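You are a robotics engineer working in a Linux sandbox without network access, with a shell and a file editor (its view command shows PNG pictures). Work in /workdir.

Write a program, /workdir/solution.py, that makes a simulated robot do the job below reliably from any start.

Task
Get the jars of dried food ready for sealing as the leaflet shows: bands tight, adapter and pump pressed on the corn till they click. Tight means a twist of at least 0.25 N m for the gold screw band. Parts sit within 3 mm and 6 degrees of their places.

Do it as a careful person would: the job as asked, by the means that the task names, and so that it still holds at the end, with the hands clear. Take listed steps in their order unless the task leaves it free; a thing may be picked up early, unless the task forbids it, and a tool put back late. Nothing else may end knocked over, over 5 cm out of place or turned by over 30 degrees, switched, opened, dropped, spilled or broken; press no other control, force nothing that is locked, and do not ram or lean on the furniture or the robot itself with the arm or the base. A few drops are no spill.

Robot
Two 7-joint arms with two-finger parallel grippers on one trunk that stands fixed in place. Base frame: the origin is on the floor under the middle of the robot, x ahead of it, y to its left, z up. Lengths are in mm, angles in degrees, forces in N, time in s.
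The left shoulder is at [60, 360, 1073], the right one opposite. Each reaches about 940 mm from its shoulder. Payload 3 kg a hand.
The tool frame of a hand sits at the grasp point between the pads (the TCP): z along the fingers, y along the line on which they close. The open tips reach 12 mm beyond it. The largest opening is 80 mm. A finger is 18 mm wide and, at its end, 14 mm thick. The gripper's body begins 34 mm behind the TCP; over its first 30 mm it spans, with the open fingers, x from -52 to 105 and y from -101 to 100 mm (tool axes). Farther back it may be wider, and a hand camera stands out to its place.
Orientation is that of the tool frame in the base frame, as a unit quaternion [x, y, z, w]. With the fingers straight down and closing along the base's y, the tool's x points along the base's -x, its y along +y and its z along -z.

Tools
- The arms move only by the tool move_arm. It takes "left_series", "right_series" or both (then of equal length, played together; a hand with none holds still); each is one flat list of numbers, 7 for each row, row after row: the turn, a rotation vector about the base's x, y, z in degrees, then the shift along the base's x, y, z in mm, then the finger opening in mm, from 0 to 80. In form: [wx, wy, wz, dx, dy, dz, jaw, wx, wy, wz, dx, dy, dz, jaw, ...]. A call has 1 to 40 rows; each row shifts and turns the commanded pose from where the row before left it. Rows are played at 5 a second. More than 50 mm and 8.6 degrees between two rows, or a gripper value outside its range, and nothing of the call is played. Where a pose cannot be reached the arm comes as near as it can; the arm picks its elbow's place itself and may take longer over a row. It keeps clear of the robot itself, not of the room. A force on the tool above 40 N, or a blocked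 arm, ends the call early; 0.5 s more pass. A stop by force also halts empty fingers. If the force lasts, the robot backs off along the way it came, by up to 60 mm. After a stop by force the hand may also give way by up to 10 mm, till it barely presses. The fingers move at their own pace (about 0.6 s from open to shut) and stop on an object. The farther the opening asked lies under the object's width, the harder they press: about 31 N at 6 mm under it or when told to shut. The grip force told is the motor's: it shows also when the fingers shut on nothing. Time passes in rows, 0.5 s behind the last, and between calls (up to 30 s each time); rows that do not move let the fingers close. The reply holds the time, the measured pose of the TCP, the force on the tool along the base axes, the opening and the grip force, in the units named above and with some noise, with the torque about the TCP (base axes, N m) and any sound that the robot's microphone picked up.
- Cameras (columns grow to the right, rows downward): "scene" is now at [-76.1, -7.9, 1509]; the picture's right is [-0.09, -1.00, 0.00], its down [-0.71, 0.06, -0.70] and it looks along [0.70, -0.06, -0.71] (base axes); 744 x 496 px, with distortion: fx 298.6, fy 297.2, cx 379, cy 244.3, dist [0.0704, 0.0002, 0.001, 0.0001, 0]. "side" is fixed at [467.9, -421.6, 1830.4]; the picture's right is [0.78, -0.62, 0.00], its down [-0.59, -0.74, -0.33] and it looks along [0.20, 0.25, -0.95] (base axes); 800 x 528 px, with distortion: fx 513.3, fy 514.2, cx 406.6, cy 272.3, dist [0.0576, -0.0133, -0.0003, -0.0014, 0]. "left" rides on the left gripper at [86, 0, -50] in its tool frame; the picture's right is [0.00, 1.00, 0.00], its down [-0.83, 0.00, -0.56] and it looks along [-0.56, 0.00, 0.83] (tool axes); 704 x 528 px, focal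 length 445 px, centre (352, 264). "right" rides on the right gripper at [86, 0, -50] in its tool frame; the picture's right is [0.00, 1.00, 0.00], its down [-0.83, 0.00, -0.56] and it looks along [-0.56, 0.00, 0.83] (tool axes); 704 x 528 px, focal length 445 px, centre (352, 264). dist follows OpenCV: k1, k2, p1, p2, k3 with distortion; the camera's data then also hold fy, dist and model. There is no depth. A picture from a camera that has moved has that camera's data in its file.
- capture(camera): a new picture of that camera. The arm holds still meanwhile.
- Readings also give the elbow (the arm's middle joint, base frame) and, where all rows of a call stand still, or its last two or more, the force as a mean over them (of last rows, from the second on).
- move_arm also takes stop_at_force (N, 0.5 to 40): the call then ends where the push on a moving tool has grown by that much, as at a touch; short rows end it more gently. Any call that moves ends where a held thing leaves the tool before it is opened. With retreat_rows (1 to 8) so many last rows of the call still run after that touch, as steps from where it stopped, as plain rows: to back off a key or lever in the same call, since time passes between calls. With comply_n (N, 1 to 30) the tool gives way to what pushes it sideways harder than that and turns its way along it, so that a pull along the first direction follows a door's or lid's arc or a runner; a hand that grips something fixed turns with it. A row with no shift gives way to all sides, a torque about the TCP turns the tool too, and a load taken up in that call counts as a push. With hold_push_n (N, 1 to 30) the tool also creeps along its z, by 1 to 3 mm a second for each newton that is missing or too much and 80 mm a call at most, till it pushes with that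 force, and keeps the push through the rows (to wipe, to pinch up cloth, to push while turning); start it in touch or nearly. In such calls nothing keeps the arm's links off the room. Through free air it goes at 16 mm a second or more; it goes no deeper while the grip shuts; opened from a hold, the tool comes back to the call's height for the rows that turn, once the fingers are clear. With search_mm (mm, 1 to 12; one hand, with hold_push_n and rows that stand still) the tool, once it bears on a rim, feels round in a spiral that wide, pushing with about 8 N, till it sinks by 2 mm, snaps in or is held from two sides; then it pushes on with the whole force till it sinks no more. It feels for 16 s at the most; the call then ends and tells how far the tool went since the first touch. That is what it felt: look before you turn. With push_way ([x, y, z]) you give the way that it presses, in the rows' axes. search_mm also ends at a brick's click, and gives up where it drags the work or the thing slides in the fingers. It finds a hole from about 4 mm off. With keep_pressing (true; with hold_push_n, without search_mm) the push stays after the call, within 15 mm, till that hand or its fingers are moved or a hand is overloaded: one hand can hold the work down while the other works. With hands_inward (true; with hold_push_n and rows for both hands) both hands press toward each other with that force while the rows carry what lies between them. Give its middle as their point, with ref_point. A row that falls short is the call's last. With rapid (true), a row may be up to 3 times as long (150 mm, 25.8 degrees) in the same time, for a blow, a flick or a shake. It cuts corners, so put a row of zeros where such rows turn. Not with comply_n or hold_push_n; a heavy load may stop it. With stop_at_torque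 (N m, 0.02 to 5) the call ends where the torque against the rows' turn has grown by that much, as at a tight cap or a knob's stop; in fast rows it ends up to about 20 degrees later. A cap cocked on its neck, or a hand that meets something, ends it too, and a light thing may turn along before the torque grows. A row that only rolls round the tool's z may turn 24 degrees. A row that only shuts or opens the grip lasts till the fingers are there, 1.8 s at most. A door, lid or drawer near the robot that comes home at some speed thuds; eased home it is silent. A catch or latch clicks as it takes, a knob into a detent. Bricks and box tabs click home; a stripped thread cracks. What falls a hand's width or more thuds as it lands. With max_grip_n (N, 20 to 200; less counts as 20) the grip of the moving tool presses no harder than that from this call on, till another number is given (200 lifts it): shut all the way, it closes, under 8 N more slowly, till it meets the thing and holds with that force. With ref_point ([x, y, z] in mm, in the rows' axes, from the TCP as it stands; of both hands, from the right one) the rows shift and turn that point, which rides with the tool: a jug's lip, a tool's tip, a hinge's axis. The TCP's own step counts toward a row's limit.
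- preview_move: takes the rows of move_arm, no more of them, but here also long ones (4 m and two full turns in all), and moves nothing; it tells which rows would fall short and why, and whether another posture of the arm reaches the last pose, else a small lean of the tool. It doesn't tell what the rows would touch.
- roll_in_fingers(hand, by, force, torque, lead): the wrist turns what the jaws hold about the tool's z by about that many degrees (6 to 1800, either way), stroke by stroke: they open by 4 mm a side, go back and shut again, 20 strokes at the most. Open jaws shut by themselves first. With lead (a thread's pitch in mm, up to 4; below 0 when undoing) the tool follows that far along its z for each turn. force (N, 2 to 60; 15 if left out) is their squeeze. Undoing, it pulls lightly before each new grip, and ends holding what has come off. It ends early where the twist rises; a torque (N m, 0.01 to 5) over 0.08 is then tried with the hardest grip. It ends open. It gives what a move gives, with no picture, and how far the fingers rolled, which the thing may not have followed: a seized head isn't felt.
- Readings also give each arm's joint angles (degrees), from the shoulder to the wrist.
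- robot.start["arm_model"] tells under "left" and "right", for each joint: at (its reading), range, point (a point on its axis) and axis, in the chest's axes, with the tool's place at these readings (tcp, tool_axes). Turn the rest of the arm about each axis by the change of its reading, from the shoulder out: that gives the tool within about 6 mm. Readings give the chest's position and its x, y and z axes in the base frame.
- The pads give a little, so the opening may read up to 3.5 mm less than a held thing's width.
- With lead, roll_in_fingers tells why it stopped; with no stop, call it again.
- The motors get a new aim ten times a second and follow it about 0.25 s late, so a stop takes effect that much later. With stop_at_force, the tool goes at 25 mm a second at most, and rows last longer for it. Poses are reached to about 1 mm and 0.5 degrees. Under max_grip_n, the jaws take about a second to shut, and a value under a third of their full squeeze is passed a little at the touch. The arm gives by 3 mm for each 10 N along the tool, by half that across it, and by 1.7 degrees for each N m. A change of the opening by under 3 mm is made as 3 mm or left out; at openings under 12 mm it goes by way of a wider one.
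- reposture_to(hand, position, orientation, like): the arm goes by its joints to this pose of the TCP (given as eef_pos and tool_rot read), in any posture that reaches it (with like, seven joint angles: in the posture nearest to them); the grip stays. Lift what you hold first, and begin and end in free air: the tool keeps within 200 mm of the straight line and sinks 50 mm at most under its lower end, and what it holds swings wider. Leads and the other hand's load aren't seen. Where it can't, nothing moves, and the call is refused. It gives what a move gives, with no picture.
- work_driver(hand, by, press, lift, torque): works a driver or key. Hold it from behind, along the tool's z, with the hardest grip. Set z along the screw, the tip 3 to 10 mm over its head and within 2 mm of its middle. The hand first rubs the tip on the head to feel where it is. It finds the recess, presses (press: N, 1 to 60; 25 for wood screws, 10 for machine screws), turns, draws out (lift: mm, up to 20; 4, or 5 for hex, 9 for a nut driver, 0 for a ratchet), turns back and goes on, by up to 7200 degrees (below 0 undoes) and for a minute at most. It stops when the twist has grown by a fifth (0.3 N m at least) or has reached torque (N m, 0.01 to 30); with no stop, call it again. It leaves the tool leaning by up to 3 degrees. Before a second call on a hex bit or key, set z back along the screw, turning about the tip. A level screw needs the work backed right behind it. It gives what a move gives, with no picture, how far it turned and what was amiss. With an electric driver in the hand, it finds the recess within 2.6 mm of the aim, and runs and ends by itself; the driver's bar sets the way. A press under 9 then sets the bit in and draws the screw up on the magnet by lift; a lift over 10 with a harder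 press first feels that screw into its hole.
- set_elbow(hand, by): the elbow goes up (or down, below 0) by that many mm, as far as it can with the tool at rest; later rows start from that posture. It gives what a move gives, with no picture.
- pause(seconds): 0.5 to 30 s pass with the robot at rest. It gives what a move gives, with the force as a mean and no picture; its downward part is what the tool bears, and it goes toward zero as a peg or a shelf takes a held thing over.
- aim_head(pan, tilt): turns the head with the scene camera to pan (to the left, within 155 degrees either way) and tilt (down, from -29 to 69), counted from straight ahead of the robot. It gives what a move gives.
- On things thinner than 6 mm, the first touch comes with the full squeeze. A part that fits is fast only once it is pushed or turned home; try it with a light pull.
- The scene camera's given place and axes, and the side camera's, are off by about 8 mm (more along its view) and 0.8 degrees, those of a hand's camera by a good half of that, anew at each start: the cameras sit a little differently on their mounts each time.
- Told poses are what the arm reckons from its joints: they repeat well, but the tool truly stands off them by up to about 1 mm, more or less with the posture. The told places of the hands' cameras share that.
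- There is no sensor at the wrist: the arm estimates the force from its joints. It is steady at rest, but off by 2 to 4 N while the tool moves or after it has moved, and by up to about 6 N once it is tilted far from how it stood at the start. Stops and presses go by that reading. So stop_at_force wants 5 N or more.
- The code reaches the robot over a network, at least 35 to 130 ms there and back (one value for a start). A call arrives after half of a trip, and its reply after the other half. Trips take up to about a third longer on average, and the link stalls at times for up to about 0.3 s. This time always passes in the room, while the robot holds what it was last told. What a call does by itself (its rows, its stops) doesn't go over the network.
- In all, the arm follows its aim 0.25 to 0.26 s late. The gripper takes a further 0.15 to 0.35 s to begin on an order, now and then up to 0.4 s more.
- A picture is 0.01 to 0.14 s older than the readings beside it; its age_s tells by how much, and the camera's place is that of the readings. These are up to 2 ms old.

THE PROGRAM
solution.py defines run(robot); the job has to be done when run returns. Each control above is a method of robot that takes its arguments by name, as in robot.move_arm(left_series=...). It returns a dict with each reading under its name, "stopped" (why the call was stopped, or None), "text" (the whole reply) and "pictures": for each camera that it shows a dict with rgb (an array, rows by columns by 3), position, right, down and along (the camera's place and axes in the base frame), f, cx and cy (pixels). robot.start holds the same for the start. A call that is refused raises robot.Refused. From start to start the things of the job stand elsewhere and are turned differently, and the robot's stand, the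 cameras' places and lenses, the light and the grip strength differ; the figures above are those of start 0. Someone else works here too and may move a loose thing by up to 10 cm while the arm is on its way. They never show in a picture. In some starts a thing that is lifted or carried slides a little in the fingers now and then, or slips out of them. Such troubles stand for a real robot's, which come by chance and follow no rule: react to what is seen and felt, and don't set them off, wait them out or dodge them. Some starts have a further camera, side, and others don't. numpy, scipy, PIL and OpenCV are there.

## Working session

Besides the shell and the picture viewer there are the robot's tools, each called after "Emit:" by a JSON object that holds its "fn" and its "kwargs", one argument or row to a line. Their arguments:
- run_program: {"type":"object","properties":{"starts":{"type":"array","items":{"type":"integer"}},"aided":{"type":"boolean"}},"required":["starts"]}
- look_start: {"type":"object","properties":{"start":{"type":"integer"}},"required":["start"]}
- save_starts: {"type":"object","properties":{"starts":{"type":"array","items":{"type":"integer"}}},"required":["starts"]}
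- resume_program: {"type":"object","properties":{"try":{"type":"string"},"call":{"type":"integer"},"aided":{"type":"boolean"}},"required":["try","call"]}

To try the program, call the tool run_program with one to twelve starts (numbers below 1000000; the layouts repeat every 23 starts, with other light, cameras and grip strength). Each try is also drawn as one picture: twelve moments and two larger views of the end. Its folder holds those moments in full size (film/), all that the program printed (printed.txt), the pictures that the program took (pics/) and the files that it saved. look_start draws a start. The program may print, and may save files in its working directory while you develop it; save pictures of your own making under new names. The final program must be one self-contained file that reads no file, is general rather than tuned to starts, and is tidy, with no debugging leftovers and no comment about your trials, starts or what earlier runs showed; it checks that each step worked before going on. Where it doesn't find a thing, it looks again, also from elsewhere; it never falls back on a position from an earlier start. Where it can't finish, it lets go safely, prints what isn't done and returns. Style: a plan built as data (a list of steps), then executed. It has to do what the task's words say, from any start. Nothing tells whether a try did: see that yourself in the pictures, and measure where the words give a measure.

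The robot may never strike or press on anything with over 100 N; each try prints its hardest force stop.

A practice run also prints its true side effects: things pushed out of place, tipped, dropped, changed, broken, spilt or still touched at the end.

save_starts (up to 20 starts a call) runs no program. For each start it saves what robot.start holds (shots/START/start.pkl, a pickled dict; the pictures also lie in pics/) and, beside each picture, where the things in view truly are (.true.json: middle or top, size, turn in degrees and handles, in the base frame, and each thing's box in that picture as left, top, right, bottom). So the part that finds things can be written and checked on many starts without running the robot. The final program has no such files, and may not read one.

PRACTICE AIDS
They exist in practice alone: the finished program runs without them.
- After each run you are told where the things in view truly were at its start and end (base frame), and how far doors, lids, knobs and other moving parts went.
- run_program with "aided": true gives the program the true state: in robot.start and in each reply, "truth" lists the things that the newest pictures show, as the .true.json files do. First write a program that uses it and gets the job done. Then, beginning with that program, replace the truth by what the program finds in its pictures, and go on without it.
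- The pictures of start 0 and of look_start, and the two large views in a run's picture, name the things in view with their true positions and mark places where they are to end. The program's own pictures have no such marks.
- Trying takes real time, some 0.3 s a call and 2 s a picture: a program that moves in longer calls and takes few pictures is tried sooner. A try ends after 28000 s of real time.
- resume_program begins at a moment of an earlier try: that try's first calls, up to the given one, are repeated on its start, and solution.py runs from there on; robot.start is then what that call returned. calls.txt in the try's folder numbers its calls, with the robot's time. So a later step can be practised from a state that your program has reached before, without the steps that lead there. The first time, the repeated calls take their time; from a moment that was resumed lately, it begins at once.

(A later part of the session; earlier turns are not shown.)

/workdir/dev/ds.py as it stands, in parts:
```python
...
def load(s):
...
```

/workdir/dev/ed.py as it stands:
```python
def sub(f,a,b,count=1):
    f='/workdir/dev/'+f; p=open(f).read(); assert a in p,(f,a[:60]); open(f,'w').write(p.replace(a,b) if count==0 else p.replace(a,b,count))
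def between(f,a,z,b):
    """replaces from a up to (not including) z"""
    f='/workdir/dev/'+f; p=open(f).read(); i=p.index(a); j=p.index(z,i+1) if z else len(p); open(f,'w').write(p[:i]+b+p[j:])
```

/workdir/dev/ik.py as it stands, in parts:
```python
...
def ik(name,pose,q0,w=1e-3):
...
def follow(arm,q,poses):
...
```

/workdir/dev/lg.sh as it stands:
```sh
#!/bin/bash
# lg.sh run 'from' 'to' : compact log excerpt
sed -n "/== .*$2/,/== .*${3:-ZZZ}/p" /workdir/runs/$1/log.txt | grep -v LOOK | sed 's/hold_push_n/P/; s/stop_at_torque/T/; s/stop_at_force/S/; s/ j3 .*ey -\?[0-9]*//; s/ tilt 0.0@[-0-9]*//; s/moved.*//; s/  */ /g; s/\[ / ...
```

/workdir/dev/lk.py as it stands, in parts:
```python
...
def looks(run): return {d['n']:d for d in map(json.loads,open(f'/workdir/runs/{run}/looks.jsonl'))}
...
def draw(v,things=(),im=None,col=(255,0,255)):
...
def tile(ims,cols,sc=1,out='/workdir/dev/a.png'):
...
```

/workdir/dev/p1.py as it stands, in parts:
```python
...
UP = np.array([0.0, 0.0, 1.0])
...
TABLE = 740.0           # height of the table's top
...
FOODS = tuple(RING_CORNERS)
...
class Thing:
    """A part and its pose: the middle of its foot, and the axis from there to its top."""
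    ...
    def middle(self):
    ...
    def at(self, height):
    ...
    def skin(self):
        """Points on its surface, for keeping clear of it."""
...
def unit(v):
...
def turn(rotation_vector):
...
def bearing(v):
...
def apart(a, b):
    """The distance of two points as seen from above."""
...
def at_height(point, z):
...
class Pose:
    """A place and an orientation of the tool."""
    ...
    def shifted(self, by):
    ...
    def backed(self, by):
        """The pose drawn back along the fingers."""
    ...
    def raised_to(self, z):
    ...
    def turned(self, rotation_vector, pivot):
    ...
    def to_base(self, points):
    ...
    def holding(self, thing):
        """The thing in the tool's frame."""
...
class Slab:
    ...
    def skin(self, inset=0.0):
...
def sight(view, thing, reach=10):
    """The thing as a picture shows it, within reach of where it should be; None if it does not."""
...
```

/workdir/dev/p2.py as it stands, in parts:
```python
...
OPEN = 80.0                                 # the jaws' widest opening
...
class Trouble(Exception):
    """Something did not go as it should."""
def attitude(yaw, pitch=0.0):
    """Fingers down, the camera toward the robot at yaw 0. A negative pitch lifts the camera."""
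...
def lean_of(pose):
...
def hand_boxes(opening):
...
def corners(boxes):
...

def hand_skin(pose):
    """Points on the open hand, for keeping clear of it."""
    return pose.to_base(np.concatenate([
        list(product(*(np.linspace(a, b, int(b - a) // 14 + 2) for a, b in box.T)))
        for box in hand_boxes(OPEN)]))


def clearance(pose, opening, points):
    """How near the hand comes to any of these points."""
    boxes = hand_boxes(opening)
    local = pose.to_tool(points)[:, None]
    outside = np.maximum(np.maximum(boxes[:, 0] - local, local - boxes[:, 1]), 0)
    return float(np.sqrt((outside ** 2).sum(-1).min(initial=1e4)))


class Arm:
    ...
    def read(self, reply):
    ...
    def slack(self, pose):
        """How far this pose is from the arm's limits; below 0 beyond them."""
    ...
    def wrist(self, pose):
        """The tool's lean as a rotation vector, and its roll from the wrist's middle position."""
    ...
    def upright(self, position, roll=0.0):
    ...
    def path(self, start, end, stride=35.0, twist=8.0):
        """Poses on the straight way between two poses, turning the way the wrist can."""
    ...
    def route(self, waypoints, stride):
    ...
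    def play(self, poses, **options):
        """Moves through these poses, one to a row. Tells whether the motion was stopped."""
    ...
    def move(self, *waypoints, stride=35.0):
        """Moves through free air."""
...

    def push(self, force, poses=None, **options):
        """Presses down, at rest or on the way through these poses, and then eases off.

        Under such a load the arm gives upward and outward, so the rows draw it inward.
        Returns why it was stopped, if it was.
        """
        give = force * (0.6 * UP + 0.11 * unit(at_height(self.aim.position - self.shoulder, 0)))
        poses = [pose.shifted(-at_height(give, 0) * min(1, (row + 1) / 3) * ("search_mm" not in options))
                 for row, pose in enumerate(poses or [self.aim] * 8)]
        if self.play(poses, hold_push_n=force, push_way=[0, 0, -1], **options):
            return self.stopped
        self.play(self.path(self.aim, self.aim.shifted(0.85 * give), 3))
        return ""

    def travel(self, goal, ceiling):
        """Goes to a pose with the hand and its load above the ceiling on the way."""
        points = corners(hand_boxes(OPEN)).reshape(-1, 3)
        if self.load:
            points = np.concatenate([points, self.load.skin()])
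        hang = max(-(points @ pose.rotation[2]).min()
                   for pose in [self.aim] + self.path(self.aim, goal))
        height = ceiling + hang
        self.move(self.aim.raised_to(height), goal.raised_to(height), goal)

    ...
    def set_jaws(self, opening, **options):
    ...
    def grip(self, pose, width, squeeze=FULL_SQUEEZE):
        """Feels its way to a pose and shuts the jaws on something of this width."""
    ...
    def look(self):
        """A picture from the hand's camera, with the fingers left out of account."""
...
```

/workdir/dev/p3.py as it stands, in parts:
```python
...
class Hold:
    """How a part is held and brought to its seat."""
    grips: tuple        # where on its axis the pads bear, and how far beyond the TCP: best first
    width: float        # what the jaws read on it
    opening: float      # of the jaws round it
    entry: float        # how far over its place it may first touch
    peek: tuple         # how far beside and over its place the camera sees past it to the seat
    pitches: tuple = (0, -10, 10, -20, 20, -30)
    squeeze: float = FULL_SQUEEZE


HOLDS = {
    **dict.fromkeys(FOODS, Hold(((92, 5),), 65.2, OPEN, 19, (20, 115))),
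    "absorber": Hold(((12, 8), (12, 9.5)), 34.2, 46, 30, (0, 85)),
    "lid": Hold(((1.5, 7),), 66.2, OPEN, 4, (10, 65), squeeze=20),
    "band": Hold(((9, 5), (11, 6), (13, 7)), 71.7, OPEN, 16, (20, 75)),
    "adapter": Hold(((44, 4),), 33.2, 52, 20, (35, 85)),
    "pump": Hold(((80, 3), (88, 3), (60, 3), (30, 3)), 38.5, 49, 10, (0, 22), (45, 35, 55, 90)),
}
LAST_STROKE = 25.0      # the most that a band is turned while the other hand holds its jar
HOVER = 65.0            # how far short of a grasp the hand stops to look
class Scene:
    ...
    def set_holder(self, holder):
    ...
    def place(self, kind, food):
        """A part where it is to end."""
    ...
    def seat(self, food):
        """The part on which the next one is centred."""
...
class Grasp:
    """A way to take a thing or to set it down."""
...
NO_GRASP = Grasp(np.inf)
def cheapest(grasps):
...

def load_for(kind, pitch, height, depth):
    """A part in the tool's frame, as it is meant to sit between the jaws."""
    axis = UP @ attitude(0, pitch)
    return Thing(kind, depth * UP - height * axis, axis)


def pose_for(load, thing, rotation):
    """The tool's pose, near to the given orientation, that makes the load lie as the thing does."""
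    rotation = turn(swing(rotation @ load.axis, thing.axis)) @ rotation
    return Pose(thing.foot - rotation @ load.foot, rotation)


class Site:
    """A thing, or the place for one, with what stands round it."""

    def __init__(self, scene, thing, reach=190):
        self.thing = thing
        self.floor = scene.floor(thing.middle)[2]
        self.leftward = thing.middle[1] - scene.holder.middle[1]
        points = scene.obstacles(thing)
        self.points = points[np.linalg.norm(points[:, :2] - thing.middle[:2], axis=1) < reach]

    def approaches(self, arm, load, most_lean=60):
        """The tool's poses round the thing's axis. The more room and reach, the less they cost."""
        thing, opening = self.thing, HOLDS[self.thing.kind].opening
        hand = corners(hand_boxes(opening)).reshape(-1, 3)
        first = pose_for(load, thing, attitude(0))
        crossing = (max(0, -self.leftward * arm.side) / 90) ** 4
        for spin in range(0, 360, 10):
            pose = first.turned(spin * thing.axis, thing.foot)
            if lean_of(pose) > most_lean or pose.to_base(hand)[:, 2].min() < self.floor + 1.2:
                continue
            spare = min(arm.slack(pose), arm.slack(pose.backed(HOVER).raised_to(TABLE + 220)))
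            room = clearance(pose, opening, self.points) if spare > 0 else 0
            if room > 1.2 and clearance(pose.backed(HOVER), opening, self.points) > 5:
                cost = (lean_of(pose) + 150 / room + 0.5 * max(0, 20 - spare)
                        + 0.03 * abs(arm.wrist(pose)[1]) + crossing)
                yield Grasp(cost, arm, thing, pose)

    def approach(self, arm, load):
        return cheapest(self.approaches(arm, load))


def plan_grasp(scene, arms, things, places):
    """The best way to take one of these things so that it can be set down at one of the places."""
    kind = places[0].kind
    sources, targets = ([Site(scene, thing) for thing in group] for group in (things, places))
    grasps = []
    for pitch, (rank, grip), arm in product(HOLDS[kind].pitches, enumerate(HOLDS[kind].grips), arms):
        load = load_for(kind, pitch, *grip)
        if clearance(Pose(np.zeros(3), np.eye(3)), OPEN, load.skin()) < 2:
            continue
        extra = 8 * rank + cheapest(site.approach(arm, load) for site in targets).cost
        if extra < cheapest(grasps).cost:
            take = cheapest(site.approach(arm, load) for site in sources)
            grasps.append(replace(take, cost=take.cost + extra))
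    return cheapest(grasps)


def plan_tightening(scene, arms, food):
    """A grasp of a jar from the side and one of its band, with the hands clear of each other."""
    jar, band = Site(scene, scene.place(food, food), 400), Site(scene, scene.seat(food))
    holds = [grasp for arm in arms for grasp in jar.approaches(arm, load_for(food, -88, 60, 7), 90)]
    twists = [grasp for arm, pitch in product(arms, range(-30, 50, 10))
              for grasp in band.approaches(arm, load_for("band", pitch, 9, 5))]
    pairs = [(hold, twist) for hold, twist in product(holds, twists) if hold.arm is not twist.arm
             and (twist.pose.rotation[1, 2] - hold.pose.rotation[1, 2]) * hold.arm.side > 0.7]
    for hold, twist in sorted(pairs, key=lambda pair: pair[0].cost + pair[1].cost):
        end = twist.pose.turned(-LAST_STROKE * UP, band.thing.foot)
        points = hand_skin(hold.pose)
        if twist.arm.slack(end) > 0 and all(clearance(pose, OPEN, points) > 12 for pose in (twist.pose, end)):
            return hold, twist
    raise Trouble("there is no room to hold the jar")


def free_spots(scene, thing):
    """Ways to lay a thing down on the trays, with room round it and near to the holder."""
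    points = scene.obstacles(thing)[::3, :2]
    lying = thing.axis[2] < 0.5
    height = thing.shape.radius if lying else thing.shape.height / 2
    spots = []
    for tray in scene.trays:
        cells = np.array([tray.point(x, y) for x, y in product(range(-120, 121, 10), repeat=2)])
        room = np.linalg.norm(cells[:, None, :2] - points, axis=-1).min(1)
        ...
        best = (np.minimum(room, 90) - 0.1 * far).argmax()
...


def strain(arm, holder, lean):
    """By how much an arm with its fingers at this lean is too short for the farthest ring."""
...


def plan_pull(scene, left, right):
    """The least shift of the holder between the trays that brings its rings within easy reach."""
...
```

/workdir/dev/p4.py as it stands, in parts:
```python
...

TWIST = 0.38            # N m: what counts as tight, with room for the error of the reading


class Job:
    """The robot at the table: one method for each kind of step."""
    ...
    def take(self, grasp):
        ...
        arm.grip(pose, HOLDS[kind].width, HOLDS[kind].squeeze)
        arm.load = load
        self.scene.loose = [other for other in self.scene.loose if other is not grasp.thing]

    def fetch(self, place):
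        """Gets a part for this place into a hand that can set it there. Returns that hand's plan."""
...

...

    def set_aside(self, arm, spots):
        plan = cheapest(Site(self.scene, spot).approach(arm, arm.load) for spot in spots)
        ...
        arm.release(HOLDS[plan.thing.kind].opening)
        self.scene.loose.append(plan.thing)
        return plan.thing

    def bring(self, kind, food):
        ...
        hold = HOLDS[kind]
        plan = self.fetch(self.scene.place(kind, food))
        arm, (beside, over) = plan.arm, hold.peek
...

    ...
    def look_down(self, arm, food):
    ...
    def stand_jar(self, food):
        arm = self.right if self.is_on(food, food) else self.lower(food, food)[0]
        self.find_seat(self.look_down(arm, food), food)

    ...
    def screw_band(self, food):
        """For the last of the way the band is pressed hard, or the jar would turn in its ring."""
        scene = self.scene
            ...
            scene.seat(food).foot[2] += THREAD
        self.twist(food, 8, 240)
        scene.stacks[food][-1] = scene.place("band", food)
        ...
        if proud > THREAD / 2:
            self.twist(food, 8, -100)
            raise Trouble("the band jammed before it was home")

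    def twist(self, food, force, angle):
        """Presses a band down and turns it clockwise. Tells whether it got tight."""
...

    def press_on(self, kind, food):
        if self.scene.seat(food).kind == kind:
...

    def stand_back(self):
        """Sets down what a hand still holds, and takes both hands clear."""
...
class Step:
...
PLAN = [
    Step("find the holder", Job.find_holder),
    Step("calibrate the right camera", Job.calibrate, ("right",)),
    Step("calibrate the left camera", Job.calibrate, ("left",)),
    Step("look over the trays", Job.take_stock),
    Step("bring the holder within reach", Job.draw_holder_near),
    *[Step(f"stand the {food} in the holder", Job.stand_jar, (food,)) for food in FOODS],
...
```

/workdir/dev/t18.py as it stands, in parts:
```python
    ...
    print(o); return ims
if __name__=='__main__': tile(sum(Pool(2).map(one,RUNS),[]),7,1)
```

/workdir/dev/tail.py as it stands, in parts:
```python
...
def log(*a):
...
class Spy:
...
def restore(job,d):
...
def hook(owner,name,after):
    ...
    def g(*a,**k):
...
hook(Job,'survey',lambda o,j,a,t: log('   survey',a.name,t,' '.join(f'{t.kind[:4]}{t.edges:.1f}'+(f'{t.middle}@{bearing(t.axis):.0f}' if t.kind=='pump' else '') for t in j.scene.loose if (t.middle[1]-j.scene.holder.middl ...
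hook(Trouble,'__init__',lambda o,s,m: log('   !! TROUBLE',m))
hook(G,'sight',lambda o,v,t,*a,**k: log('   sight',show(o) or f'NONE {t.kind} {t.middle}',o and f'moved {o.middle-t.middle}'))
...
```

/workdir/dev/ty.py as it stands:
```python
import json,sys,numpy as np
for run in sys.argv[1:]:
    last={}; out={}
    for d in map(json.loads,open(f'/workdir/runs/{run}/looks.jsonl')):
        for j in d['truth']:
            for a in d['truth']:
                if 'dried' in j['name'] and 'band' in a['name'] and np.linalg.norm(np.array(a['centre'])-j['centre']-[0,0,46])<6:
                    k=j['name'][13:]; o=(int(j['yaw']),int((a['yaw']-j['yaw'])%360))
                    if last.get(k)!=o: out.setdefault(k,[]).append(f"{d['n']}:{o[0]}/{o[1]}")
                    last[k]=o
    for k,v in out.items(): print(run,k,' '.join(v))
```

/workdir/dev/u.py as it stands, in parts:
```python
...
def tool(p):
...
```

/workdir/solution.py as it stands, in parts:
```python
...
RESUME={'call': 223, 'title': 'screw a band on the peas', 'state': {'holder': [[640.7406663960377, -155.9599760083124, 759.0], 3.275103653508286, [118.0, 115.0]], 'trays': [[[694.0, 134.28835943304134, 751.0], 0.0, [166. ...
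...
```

```bash
cd /workdir/dev; cat > x3.py <<'E'
ATTEMPTS=1
def exp(job):
    arm=job.right; sc=job.scene; sc.stacks['peas'].append(sc.place('band','peas')); c=sc.seat('peas').at(13)
    def state():
        arm.look(); g=lambda k:min((q for q in SPY.truth if k in q['name']),key=lambda q:apart(q['centre'],c))
        return np.r_[g('peas')['centre'],g('peas')['yaw'],(g('band')['yaw']-g('peas')['yaw'])%360,g('holder')['centre'][:2],g('absorber')['centre'][:2]].astype(int)
    way=unit(at_height(sc.holder.middle-c,0)); print(state(),[q for q in SPY.truth if 'band' in q['name']][-1])
    for P,off in ((23,0),(23,8),(27,11),(27,14),(12,8)):
        for k in range(3):
            start=arm.upright(c,20*k); arm.jaw=OPEN; arm.move(start.backed(8)); arm.grip(start,71.7); T=[arm.torque[2]]
            give=way*off-0.11*P*unit(at_height(c-arm.shoulder,0))
            def go(rows,**o):
                r=SPY.move_arm(right_series=[float(x) for w,d in rows for x in (0,0,w,*d,0)],**o); arm.read(r); T.append(arm.torque[2])
            o=dict(hold_push_n=P,push_way=[0,0,-1]); Z=np.zeros(3)
            go([(0,Z)]*4+[(0,give/6)]*6+[(0,Z)]*2,**o); go([(-2,Z)]*6,**o); go([(-2,Z)]*6,**o); f=arm.force@way; x=(arm.pose.position-c)@way; ln=lean_of(arm.pose)
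            go([(0,-give/4)]*4+[(0,0.5*P/4*UP)]*4); arm.aim=arm.pose; arm.set_jaws(OPEN); T.append(arm.torque[2]); arm.move(arm.aim.backed(8))
            print(P,off,(100*np.array(T)).round().astype(int),'F%.0f x%.1f l%.1f'%(f,x,ln),state())
PLAN[:]=[Step(RESUME['title'],exp)]
E
python mk.py 024_start1 'band on the peas' --extra x3.py
```

```text
resume at call 223 screw a band on the peas
```

Emit:
{"fn": "resume_program", "kwargs": {
  "try": "024_start1",
  "call": 255,
  "aided": true
}}

```text
start 1: the program ran to its end; ended at 499 s after 1 calls; force stops 0; side effects: none; picture: runs/027_start1/film.png
truly, at the start (base frame, mm): jar holder middle [738.0, -176.0, 758.0], turned -87.0 degrees; jar of dried corn middle [591.0, 35.0, 793.0], turned -90.0 degrees; oxygen absorber middle [510.0, 96.0, 748.0], turned -87.0 degrees; gold jar lid middle [572.0, -377.0, 758.0], turned -89.0 degrees; jar of dried peas middle [591.0, 135.0, 793.0], turned -90.0 degrees; oxygen absorber middle [633.0, 250.0, 752.0], turned -117.0 degrees; gold jar lid middle [573.0, -477.0, 758.0], turned -89.0 degrees; jar of dried carrots middle [695.0, 35.0, 793.0], turned -90.0 degrees; oxygen absorber middle [749.0, 207.0, 752.0], turned -87.0 degrees; gold jar lid middle [676.0, -376.0, 758.0], turned -89.0 degrees; jar of dried beets middle [695.0, 135.0, 793.0], turned -90.0 degrees; oxygen absorber middle [830.0, 243.0, 752.0], turned -145.0 degrees; gold jar lid middle [677.0, -476.0, 758.0], turned -89.0 degrees; gold screw band middle [574.0, -577.0, 753.0], turned -89.0 degrees; gold screw band middle [678.0, -576.0, 753.0], turned -89.0 degrees; gold screw band middle [780.0, -527.0, 753.0], turned -7.0 degrees
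truly, at the end (base frame, mm): jar holder middle [637.0, -155.0, 758.0], turned -87.0 degrees; jar of dried corn middle [586.0, -215.0, 808.0], turned -36.0 degrees; gold jar lid middle [702.0, -209.0, 857.0], turned -90.0 degrees; jar of dried peas middle [579.0, -102.0, 808.0], turned 163.0 degrees; gold jar lid middle [586.0, -215.0, 857.0], turned -72.0 degrees; jar of dried carrots middle [693.0, -95.0, 808.0], turned -60.0 degrees; gold jar lid middle [693.0, -95.0, 857.0], turned -159.0 degrees; jar of dried beets middle [702.0, -210.0, 808.0], turned 110.0 degrees; gold jar lid middle [579.0, -101.0, 857.0], turned -153.0 degrees; gold screw band middle [574.0, -577.0, 753.0], turned -89.0 degrees; gold screw band middle [678.0, -576.0, 753.0], turned -89.0 degrees; gold screw band middle [579.0, -102.0, 852.0], turned 32.0 degrees; teal jar adapter middle [780.0, -390.0, 769.0], turned -89.0 degrees; cordless vacuum pump middle [818.0, 155.0, 764.0], turned -175.0 degrees; filled jar tray middle [695.0, 135.0, 745.0], turned -90.0 degrees; pump cradle middle [798.0, 84.0, 753.0], turned -90.0 degrees
uments)
    ~~~~~~~~~~~^^^^^^^^^^^^^^^^^^^^^^
  File "solution.py", line 1654, in exp
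    way=unit(at_height(sc.holder.middle-c,0)); print(state(),[q for q in SPY.truth if 'band' in q['name']][-1])
                                                     ~~~~~^^
  File "solution.py", line 1653, in state
    return np.r_[g('peas')['centre'],g('peas')['yaw'],(g('band')['yaw']-g('peas')['yaw'])%360,g('holder')['centre'][:2],g('absorber')['centre'][:2]].astype(int)
                                                                                                                        ~^^^^^^^^^^^^
  File "solution.py", line 1652, in <lambda>
    arm.look(); g=lambda k:min((q for q in SPY.truth if k in q['name']),key=lambda q:apart(q['centre'],c))
                           ~~~^^^^^^^^^^^^^^^^^^^^^^^^^^^^^^^^^^^^^^^^^^^^^^^^^^^^^^^^^^^^^^^^^^^^^^^^^^^^
ValueError: min() iterable argument is empty

Not done: screw a band on the peas, and the 0 steps after it.
```

```bash
cd /workdir/dev; sed -i "s/,g('absorber')\['centre'\]\[:2\]\]/]/; s/key=lambda q:apart(q\['centre'\],c))/key=lambda q:apart(q['centre'],c),default=dict(centre=[0,0,0],yaw=0))/" x3.py; python mk.py 024_start1 'band on the peas' --extra x3.py
```

```text
resume at call 223 screw a band on the peas
```

Emit:
{"fn": "resume_program", "kwargs": {
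  "try": "024_start1",
  "call": 255,
  "aided": true
}}

```text
start 1: the program ran to its end; ended at 748 s after 166 calls; force stops 0; side effects: none; picture: runs/028_start1/film.png
truly, at the start (base frame, mm): jar holder middle [738.0, -176.0, 758.0], turned -87.0 degrees; jar of dried corn middle [591.0, 35.0, 793.0], turned -90.0 degrees; oxygen absorber middle [510.0, 96.0, 748.0], turned -87.0 degrees; gold jar lid middle [572.0, -377.0, 758.0], turned -89.0 degrees; jar of dried peas middle [591.0, 135.0, 793.0], turned -90.0 degrees; oxygen absorber middle [633.0, 250.0, 752.0], turned -117.0 degrees; gold jar lid middle [573.0, -477.0, 758.0], turned -89.0 degrees; jar of dried carrots middle [695.0, 35.0, 793.0], turned -90.0 degrees; oxygen absorber middle [749.0, 207.0, 752.0], turned -87.0 degrees; gold jar lid middle [676.0, -376.0, 758.0], turned -89.0 degrees; jar of dried beets middle [695.0, 135.0, 793.0], turned -90.0 degrees; oxygen absorber middle [830.0, 243.0, 752.0], turned -145.0 degrees; gold jar lid middle [677.0, -476.0, 758.0], turned -89.0 degrees; gold screw band middle [574.0, -577.0, 753.0], turned -89.0 degrees; gold screw band middle [678.0, -576.0, 753.0], turned -89.0 degrees; gold screw band middle [780.0, -527.0, 753.0], turned -7.0 degrees
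truly, at the end (base frame, mm): jar holder middle [638.0, -156.0, 758.0], turned -87.0 degrees; jar of dried corn middle [586.0, -215.0, 808.0], turned -36.0 degrees; gold jar lid middle [703.0, -210.0, 857.0], turned -90.0 degrees; jar of dried peas middle [580.0, -100.0, 808.0], turned -117.0 degrees; gold jar lid middle [587.0, -216.0, 857.0], turned -72.0 degrees; jar of dried carrots middle [695.0, -95.0, 808.0], turned -60.0 degrees; gold jar lid middle [695.0, -95.0, 857.0], turned -160.0 degrees; jar of dried beets middle [703.0, -210.0, 808.0], turned 110.0 degrees; gold jar lid middle [580.0, -100.0, 857.0], turned -74.0 degrees; gold screw band middle [574.0, -577.0, 753.0], turned -89.0 degrees; gold screw band middle [678.0, -576.0, 753.0], turned -89.0 degrees; gold screw band middle [580.0, -100.0, 852.0], turned 107.0 degrees; teal jar adapter middle [780.0, -390.0, 769.0], turned -89.0 degrees; cordless vacuum pump middle [818.0, 155.0, 764.0], turned -175.0 degrees; filled jar tray middle [695.0, 135.0, 745.0], turned -90.0 degrees; pump cradle middle [798.0, 84.0, 753.0], turned -90.0 degrees
[ 579 -102  808  163  229  637 -155] {'name': 'gold screw band', 'centre': [579.0, -102.0, 852.0], 'size': [73.0, 71.0, 17.0], 'yaw': 32.0, 'tilt': 0, 'foot_top_z': [843.0, 860.0]}
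23 0 [ 1  0 31 15 -7 -2] F3 x1.0 l0.6 [ 580 -101  808  140  229  637 -155]
23 0 [ 11  -3  41  44  -1 -14] F2 x0.4 l1.5 [ 579 -102  808  119  229  637 -155]
23 0 [-6 10 42 40  9  0] F3 x0.6 l0.3 [ 580 -102  808   94  228  637 -155]
23 8 [ -7 -10  58  40   2  -2] F-7 x3.7 l0.6 [ 579 -101  808   76  227  637 -155]
23 8 [ -5  -2  45  43  -8 -12] F-11 x1.8 l0.6 [ 579 -102  808   52  226  637 -155]
23 8 [ 11 -20  61  50   1 -10] F-11 x2.0 l0.5 [ 579 -101  808   29  226  637 -155]
27 11 [-5 27 46 58  3  9] F-14 x2.6 l0.8 [ 579 -101  808    3  225  637 -155]
27 11 [ 6 -4 56 64  3  2] F-17 x1.9 l0.6 [ 579 -101  808  -22  226  637 -155]
27 11 [-16   5  14  65 -17 -15] F-10 x5.6 l1.4 [ 580 -101  808  -34  226  638 -155]
27 14 [ 8  4 87 82  1 -5] F-21 x3.0 l1.6 [ 580 -100  808  -48  225  638 -155]
27 14 [ 8 10 49 78  7  4] F-16 x5.6 l2.0 [ 581 -101  808  -55  224  638 -155]
27 14 [  4 -16  47  66 -18 -21] F-12 x8.4 l1.5 [ 581 -102  808  -61  224  638 -155]
12 8 [  4 -12  31  21 -23 -18] F-10 x3.4 l0.8 [ 581 -100  808  -75  225  638 -155]
12 8 [  6  -4  47  35  -9 -13] F-8 x2.9 l0.6 [ 580 -100  808  -99  225  638 -156]
12 8 [12  7 22 27  8 11] F-5 x4.1 l0.5 [ 580 -100  808 -117  224  638 -156]
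```

```bash
cd /workdir/dev; python - <<'E'
from ed import *
between('p2.py','def hand_skin(','def clearance(','')
between('p3.py','def plan_tightening(','def free_spots(','')
between('p3.py','LAST_STROKE','HOVER = ','')
sub('p3.py','axis=1) < reach]','axis=1) < 230]'); sub('p3.py',', reach=190):','):')
between('p3.py','    def approaches(','def plan_grasp(','''    def approach(self, arm, load):
        """Of all the tool's poses round the thing's axis, the one with most room and reach."""
        thing, opening = self.thing, HOLDS[self.thing.kind].opening
        hand = corners(hand_boxes(opening)).reshape(-1, 3)
        first = pose_for(load, thing, attitude(0))
        crossing = (max(0, -self.leftward * arm.side) / 90) ** 4
        grasps = []
        for spin in range(0, 360, 10):
            pose = first.turned(spin * thing.axis, thing.foot)
            if lean_of(pose) > 60 or pose.to_base(hand)[:, 2].min() < self.floor + 1.2:
                continue
            spare = min(arm.slack(pose), arm.slack(pose.raised_to(TABLE + 220)))
            room = clearance(pose, opening, self.points) if spare > 0 else 0
            if room > 1.2 and clearance(pose.backed(HOVER), opening, self.points) > 5:
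                cost = (lean_of(pose) + 150 / room + 0.5 * max(0, 20 - spare)
                        + 0.03 * abs(arm.wrist(pose)[1]) + crossing)
                grasps.append(Grasp(cost, arm, thing, pose))
        return cheapest(grasps)


''')
between('p2.py','    def push(','    def travel(','''    def push(self, force, poses=None, brace=0 * UP, **options):
        """Presses down, at rest or on the way through these poses, and then eases off.

        Under such a load the arm gives upward and outward, so the rows draw it inward. brace is
        a further shift, made once the push has built up. Returns the last twist on the tool.
        """
        outward = 0.11 * force * unit(at_height(self.aim.position - self.shoulder, 0))
        if "search_mm" in options:
            outward *= 0
        poses = [pose.shifted(brace * np.clip(row / 6 - 0.5, 0, 1) - outward * min(1, row / 3))
                 for row, pose in enumerate(poses or [self.aim] * 8, 1)]
        if self.play(poses, hold_push_n=force, push_way=[0, 0, -1], **options):
            return options["stop_at_torque"] if "torque" in self.stopped else self.torque[2]
        twist = self.torque[2]
        eased = self.aim.shifted(0.5 * force * UP + 0.85 * (outward - brace))
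        self.play(self.path(self.aim, eased, 3))
        return twist

''')
between('p4.py','        self.twist(food, 8, 240)','        arm = self.right\n        top','''        self.twist(food, 240, 8)
        scene.stacks[food][-1] = scene.place("band", food)
        if not any(self.twist(food, 60, 24, brace) > TWIST for brace in (8, 10, 12, 14)):
            raise Trouble("the band does not get tight")
''')
sub('p4.py','self.twist(food, 8, -100)','self.twist(food, -100, 24, 8)')
sub('p4.py','"""For the last of the way the band is pressed hard, or the jar would turn in its ring."""','''"""For the last of the way the jar is pressed down and braced against its ring, or it
        would turn along too soon."""''')
between('p4.py','    def twist(','    def press_on(','''    def twist(self, food, angle, force, brace=0):
        """Presses a band down and turns it clockwise. Returns the twist that it took in the end."""
        arm, band = self.right, self.scene.seat(food)
        seen = sight(self.look_down(arm, food), band)
        if not seen or apart(seen.foot, band.foot) > 4:
            raise Trouble("the band is not where it should be")
        start = arm.upright(band.at(13), angle / 2)
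        arm.jaw = OPEN
        arm.move(start.backed(HOVER))
        arm.grip(start, HOLDS["band"].width)
        idle = arm.torque[2]
        strokes = [start.turned(-share * angle * UP, start.position)
                   for share in np.linspace(-0.25, 1, 32).clip(0)]
        inward = unit(at_height(self.scene.holder.middle - band.foot, 0))
        twist = arm.push(force, strokes, brace * inward, stop_at_torque=MOST_TWIST)
        arm.set_jaws(OPEN)
        idle = (idle + arm.torque[2]) / 2
        arm.move(start.turned(-angle / 2 * UP, start.position).backed(HOVER))
        return twist - idle

''')
sub('p4.py','''TWIST = 0.38            # N m: what counts as tight, with room for the error of the reading
''','''TWIST = 0.42            # N m: what counts as tight, with room for the error of the reading
MOST_TWIST = 0.75       # N m: where a turn ends, to spare the thread
''')
sub('p4.py','''        arm.move(start.turned(-angle / 2 * UP, start.position).backed(HOVER))
''','''        arm.move(arm.aim.backed(HOVER), stride=20)
''')
sub('tail.py',"hook(Trouble,","hook(Job,'twist',lambda o,j,*a: log('   twist',a,'%.2f'%o))\nhook(Trouble,")
E
bash lg.sh 024_start7 'absorber on the beets' | head -8; bash lg.sh 024_start7 'look over' 'bring the' | grep survey; python - <<'E'
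exec(open('lk.py').read())
L=looks('024_start7'); n=[n for n,d in L.items() if d['arm']=='left'][-3]
job,arm,v=look('024_start7',n); tile([draw(v,job.scene.loose+job.scene.trays)[200:480,150:550]],1,2)
E
```

```text
== lay an absorber on the beets (call 165)
 grasp inf None
 grasp 34 ('left', ([689.8, 249. , 752.4]), 'lean 10 roll -5')
 grasp 22 ('right', ([704. , -264.9, 752.4]), 'lean 0 roll -53')
 grasp inf None
 !! TROUBLE the absorber is out of reach
 #166 341s l move15 [529.3 420.1 1039.7] F [-2 0 0] Tz 0.00 w 79.9 
 #167 346s r move18 [687.2 -26.4 1052.3] F [-1 0 -2] Tz -0.15 w 64.0 
 survey left False abso1.1 abso1.1 beet1.0 corn1.0 abso1.0 peas1.1 carr1.0 abso0.9 pump1.3[848.4 255.1 805.4]@30 stan0.8
 survey right False adap1.1 band1.1 lid1.1 lid1.1 lid1.0 band1.0 band1.0 lid1.1
```

View /workdir/dev/a.png

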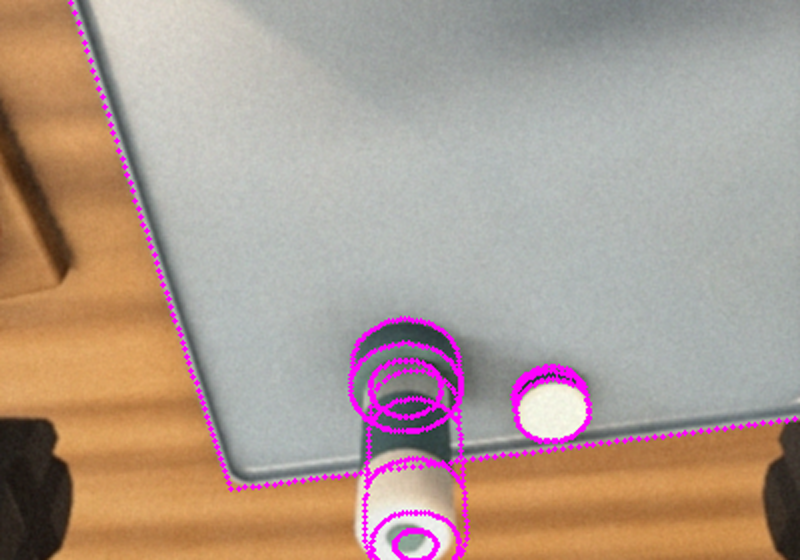

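```bash
cd /workdir/dev; python - <<'E'
from ed import *
between('p3.py','def load_for(','def pose_for(','''def load_for(kind, pitch, height, depth, cant=0):
    """A part in the tool's frame as the jaws close on it. A cant tilts it toward one of them."""
    axis = UP @ attitude(0, pitch) @ turn([cant, 0, 0])
    return Thing(kind, depth * UP - height * axis, axis)


''')
sub('p3.py','''Hold(((12, 8), (12, 9.5)), 34.2''','''Hold(((12, 8), (12, 9.5), (12, 7, 8), (12, 7, -8)), 34.2''')
sub('p3.py','''# where on its axis the pads bear, and how far beyond the TCP: best first''','''# where on its axis the pads bear, how far beyond the TCP, at what cant''')
sub('p3.py','''38.5, 49, 10''','''39.3, 50, 10''')
sub('p4.py','''        arm.load = load
''','''        arm.load = replace(load, foot=load.foot * [1, 0, 1], axis=unit(load.axis * [1, 0, 1]))
''')
E
cat > pl.py <<'E'
exec(open('/workdir/dev/ik.py').read())
def scenes():
    S={}
    for f in sorted(glob.glob('/workdir/runs/*/steps.jsonl')):
        for d in map(json.loads,open(f)):
            if 'bring the holder' in d['title'] and any(t[0]=='pump' for t in d['state']['loose']): S[int(f.split('start')[1].split('/')[0])%23]=d['state']
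    return dict(sorted(S.items()))
def chk(sc,arm,poses):
    home=arm.upright(np.array([530,sc.holder.middle[1]+440*arm.side,1040])); q,_=ik(arm.name,home,np.array([-bearing(home.position-arm.shoulder),0,0,120,0,60,0.])); arm.aim=home
    q,e,ey=follow(arm,q,arm.route([w for p in poses for w in (p.raised_to(980),p,p.raised_to(980))],35)); return e,ey-sc.holder.middle[1]*arm.side
def dry(job,kinds=None,verbose=True):
    sc=job.scene; out=[]; sh=plan_pull(sc,*job.arms); sc.set_holder(replace(sc.holder,middle=sc.holder.middle+sh))
    seq=[(f,f) for f in FOODS]+[(k,f) for k in ('absorber','lid','band') for f in FOODS if (k,f)!=('band','corn')]+[('adapter','corn'),('pump','corn')]
    def take(g):
        if not g.arm: raise Trouble('nograsp')
        l=g.pose.holding(g.thing); g.arm.load=replace(l,foot=l.foot*[1,0,1],axis=unit(l.axis*[1,0,1])); sc.loose=[o for o in sc.loose if o is not g.thing]; job.last=g
    def aside(arm,spots):
        p=cheapest(Site(sc,s).approach(arm,arm.load) for s in spots); out.append(f'relay {p.thing.kind[:4]}{job.last.cost:.0f}'); arm.load=None; sc.loose.append(p.thing); return p.thing
    job.take=take; job.set_aside=aside
    for k,f in seq:
        if kinds and k not in kinds: sc.loose.remove([t for t in sc.loose if t.kind==k][0])
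        else:
            try: p=job.fetch(sc.place(k,f))
            except Trouble as e: out.append(f'FAIL {k} {[t.middle.round() for t in sc.loose if t.kind==k]}'); return out
            g=job.last
            if verbose and (k=='pump' or g.cost>110): out.append(f'{k[:4]} {g.arm.name[0]}{g.cost:.0f} l{lean_of(g.pose):.0f}/{lean_of(p.pose):.0f}'+(' e%.0f ey%.0f'%chk(sc,g.arm,(g.pose,p.pose))))
            p.arm.load=None
        sc.stacks[f].append(sc.place(k,f))
    return out
if __name__=='__main__':
  for n,st in scenes().items():
    if len(sys.argv)>1 and str(n) not in sys.argv[1:]: continue
    job=Job(_r); restore(job,st); print(n,*dry(job),sep=' | ')
E
time python pl.py; python mk.py
```

```text
0 | pump l208 l55/35 e0 ey494
1 | abso l123 l20/20 e0 ey509 | pump l126 l36/55 e0 ey511
5 | FAIL pump [array([843., 336., 764.])]
7 | FAIL absorber [array([882., 324., 752.])]
22 | abso l114 l20/20 e0 ey505 | FAIL pump [array([889., 188., 764.])]
real	2m15.270s
user	2m15.218s
sys	0m0.172s
```

```bash
cd /workdir/dev; python - <<'E'
__name__='x'; exec(open('pl.py').read())
ims=[]
for n,kind in ((5,'pump'),(22,'pump'),(7,'absorber')):
    job=Job(_r); restore(job,scenes()[n]); sc=job.scene; t=max((t for t in sc.loose if t.kind==kind),key=lambda t:t.foot[0]); sc.loose=[o for o in sc.loose if o is t or o.kind in('pump','stand')]
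    s=Site(sc,t); im=np.full((400,400,3),255,np.uint8); a=job.left
    for P,c in ((s.points,(0,0,0)),(t.skin(),(0,0,255))):
        for p in P: cv2.circle(im,(int(200-2*(p[1]-t.middle[1])),int(200-2*(p[0]-t.middle[0]))),1,c,-1)
    ims.append(im); h=HOLDS[kind]; hand=corners(hand_boxes(h.opening)).reshape(-1,3); print(n,t.middle,t.axis)
    for g in h.grips:
        o=[]
        for pitch in h.pitches:
            first=pose_for(load_for(kind,pitch,*g),t,attitude(0)); best=(-999,)
            for spin in range(0,360,5):
                p=first.turned(spin*t.axis,t.foot); low=p.to_base(hand)[:,2].min()-s.floor
                if lean_of(p)<=60: r=clearance(p,h.opening,s.points); sl=min(a.slack(p),a.slack(p.raised_to(960))); best=max(best,(min(low-1.2,r-1.2,sl/5),low,r,sl))
            o.append('%d:%.0f/%.0f/%.0f'%(pitch,*best[1:]))
        print(' ',g,*o)
tile(ims,3)
E
```

```text
5 [842.8 335.5 764.1] [1. 0. 0.]
  (80, 3) 45:-0/0/-192 35:-0/0/-229 55:-3/2/-154 90:4/0/-19
  (88, 3) 45:-0/4/-200 35:-0/5/-237 55:-3/5/-162 90:4/2/-27
  (60, 3) 45:-0/0/-172 35:-0/0/-209 55:-3/0/-134 90:11/0/-0
  (30, 3) 45:-0/0/-142 35:-0/0/-179 55:-3/0/-104 90:1/1/29
22 [889.3 188.4 764.1] [-0. -1.  0.]
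  (80, 3) 45:-8/0/-67 35:-15/0/-91 55:-6/2/-47 90:1/12/-14
  (88, 3) 45:-8/0/-70 35:-15/0/-94 55:-6/2/-49 90:1/12/-16
  (60, 3) 45:-8/0/-60 35:-15/0/-83 55:-6/4/-40 90:1/12/-10
  (30, 3) 45:-8/13/-50 35:-7/1/-80 55:-6/13/-30 90:1/12/-4
7 [882.4 323.7 752.4] [0. 0. 1.]
  (12, 8) 0:8/0/-30 -10:6/0/2 10:6/0/2 -20:5/0/29 20:5/0/29 -30:4/0/14
  (12, 9.5) 0:9/0/-30 -10:8/0/3 10:8/0/3 -20:7/0/30 20:7/0/6 -30:5/0/0
  (12, 7, 8) 0:2/0/-4 -10:0/0/0 10:0/0/-4 -20:-1/0/7 20:-1/0/-7 -30:-1/0/1
  (12, 7, -8) 0:2/1/-4 -10:0/0/-4 10:0/2/3 -20:-1/0/-7 20:-1/1/7 -30:-1/0/-6
```

View /workdir/dev/a.png

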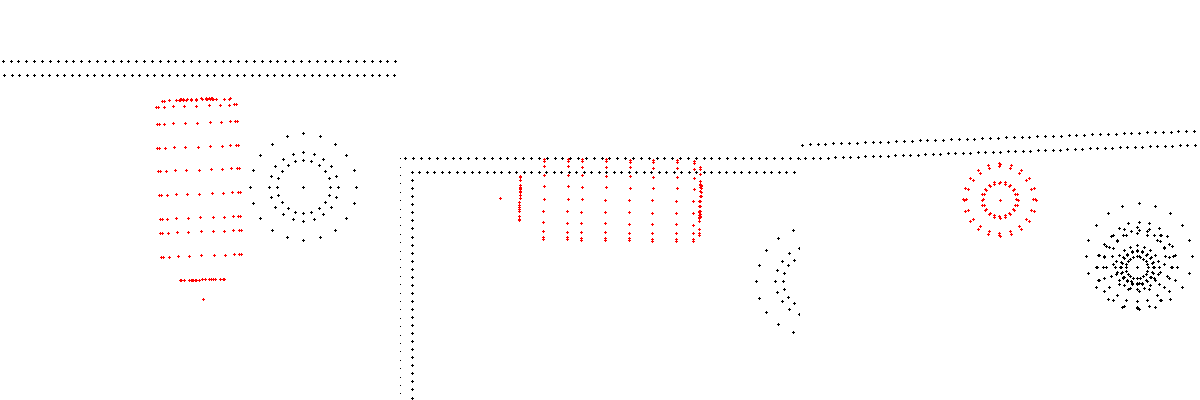

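```bash
cd /workdir/dev; python - <<'E'
from ed import *
between('p3.py','def load_for(','def pose_for(','''def load_for(kind, pitch, height, depth):
    """A part in the tool's frame, as it is meant to sit between the jaws."""
    axis = UP @ attitude(0, pitch)
    return Thing(kind, depth * UP - height * axis, axis)


''')
sub('p3.py','''Hold(((12, 8), (12, 9.5), (12, 7, 8), (12, 7, -8)), 34.2''','''Hold(((12, 8), (12, 9.5)), 34.2''')
sub('p3.py','''# where on its axis the pads bear, how far beyond the TCP, at what cant''','''# where on its axis the pads bear, and how far beyond the TCP: best first''')
between('p3.py','''    "pump": Hold(''','}\nHOVER','''    "pump": Hold(tuple(product((80, 88, 60, 30), (3, 8))), 39.3, 50, 10, (0, 22),
                 (45, 35, 55, 25, 75, -75, 90, -90, 105, -105, 120, -120)),
''')
sub('p4.py','''        arm.load = replace(load, foot=load.foot * [1, 0, 1], axis=unit(load.axis * [1, 0, 1]))
''','''        arm.load = load
''')
sub('p3.py','lying = thing.axis[2] < 0.5','lying = thing.kind == "pump"')
sub('p3.py','def strain(','''def plan_relay(scene, arms, thing, food):
    """A grasp of a thing, and a free spot for it from which it is easy to take to its seat."""
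    plans = [(NO_GRASP, None)]
    for arm in arms:
        spot = plan_grasp(scene, [arm], free_spots(scene, thing), [scene.place(thing.kind, food)])
        if spot.arm:
            plans.append((plan_grasp(scene, arms, [thing], [spot.thing]), spot.thing))
    return min(plans, key=lambda plan: plan[0].cost)


def strain(''')
between('p3.py','def plan_grasp(','def free_spots(','''def plan_grasp(scene, arms, things, place):
    """The best way to take one of these things so that it can be set down at a place."""
    hold, target = HOLDS[place.kind], Site(scene, place)
    sources = [Site(scene, thing) for thing in things]
    grasps = []
    for (rank, grip), pitch, arm in product(enumerate(hold.grips), hold.pitches, arms):
        load = load_for(place.kind, pitch, *grip)
        if clearance(Pose(np.zeros(3), np.eye(3)), OPEN, load.skin()) < 2:
            continue
        extra = 8 * rank + target.approach(arm, load).cost
        if extra < cheapest(grasps).cost:
            take = cheapest(site.approach(arm, load) for site in sources)
            grasps.append(replace(take, cost=take.cost + extra))
    return cheapest(grasps)


''')
sub('p3.py','[scene.place(thing.kind, food)])','scene.place(thing.kind, food))'); sub('p3.py','[thing], [spot.thing])','[thing], spot.thing)')
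between('p4.py','    def fetch(','    def set_aside(','''    def choose(self, kind, food):
        """A grasp of a part for a stack. If need be, things are first moved to make it possible."""
        scene = self.scene
        for limit in (250, 250, 1000):
            things = [thing for thing in scene.loose if thing.kind == kind]
            if not things:
                raise Trouble(f"no {kind} is to be seen")
            grasp = plan_grasp(scene, self.arms, things, scene.place(kind, food))
            if grasp.cost < limit or not self.relay(things[0], food):
                break
        if not grasp.arm or grasp.thing not in scene.loose:
            raise Trouble(f"the {kind} is out of reach")
        return grasp

    def relay(self, thing, food):
        """Moves a part that lies awkwardly to a free spot, or else a part that is in its way."""
        for part in sorted(self.scene.loose, key=lambda part: apart(part.middle, thing.middle)):
            if part.kind in HOLDS and apart(part.middle, thing.middle) < 150:
                grasp, spot = plan_relay(self.scene, self.arms, part, food)
                if grasp.arm:
                    self.take(grasp)
                    self.set_aside(grasp.arm, [spot])
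                    return True
        return False

    def fetch(self, kind, food):
        """Gets a part into a hand that can set it on a stack. Returns that hand's plan."""
        if not any(arm.load for arm in self.arms):
            self.take(self.choose(kind, food))
        site = Site(self.scene, self.scene.place(kind, food))
        plan = cheapest(site.approach(arm, arm.load) for arm in self.arms
                        if arm.load and arm.load.kind == kind)
        if not plan.arm:
            self.stand_back()
            raise Trouble(f"the {kind} could not be seated as it was held")
        return plan

''')
sub('p4.py','''        self.scene.loose.append(plan.thing)
        return plan.thing
''','''        self.scene.loose.append(plan.thing)
''')
sub('p4.py','self.fetch(self.scene.place(kind, food))','self.fetch(kind, food)')
sub('pl.py','job.fetch(sc.place(k,f))','job.fetch(k,f)')
E
(time python pl.py 0 5 22) 2>&1 | grep -v '^$\|user\|sys' & python pl.py 1 7; wait
```

```text
1 | abso l123 l20/20 e0 ey509 | pump l121 l56/35 e0 ey512
7 | relay pump101 | pump l102 l45/45 e0 ey395
0 | pump l123 l46/45 e0 ey475
5 | relay pump104 | pump l103 l46/45 e0 ey366
22 | abso l114 l20/20 e0 ey505 | relay pump53 | pump l98 l36/55 e0 ey507
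real	1m22.603s
```

```bash
cd /workdir/dev; python mk.py
```

```text
(no output)
```

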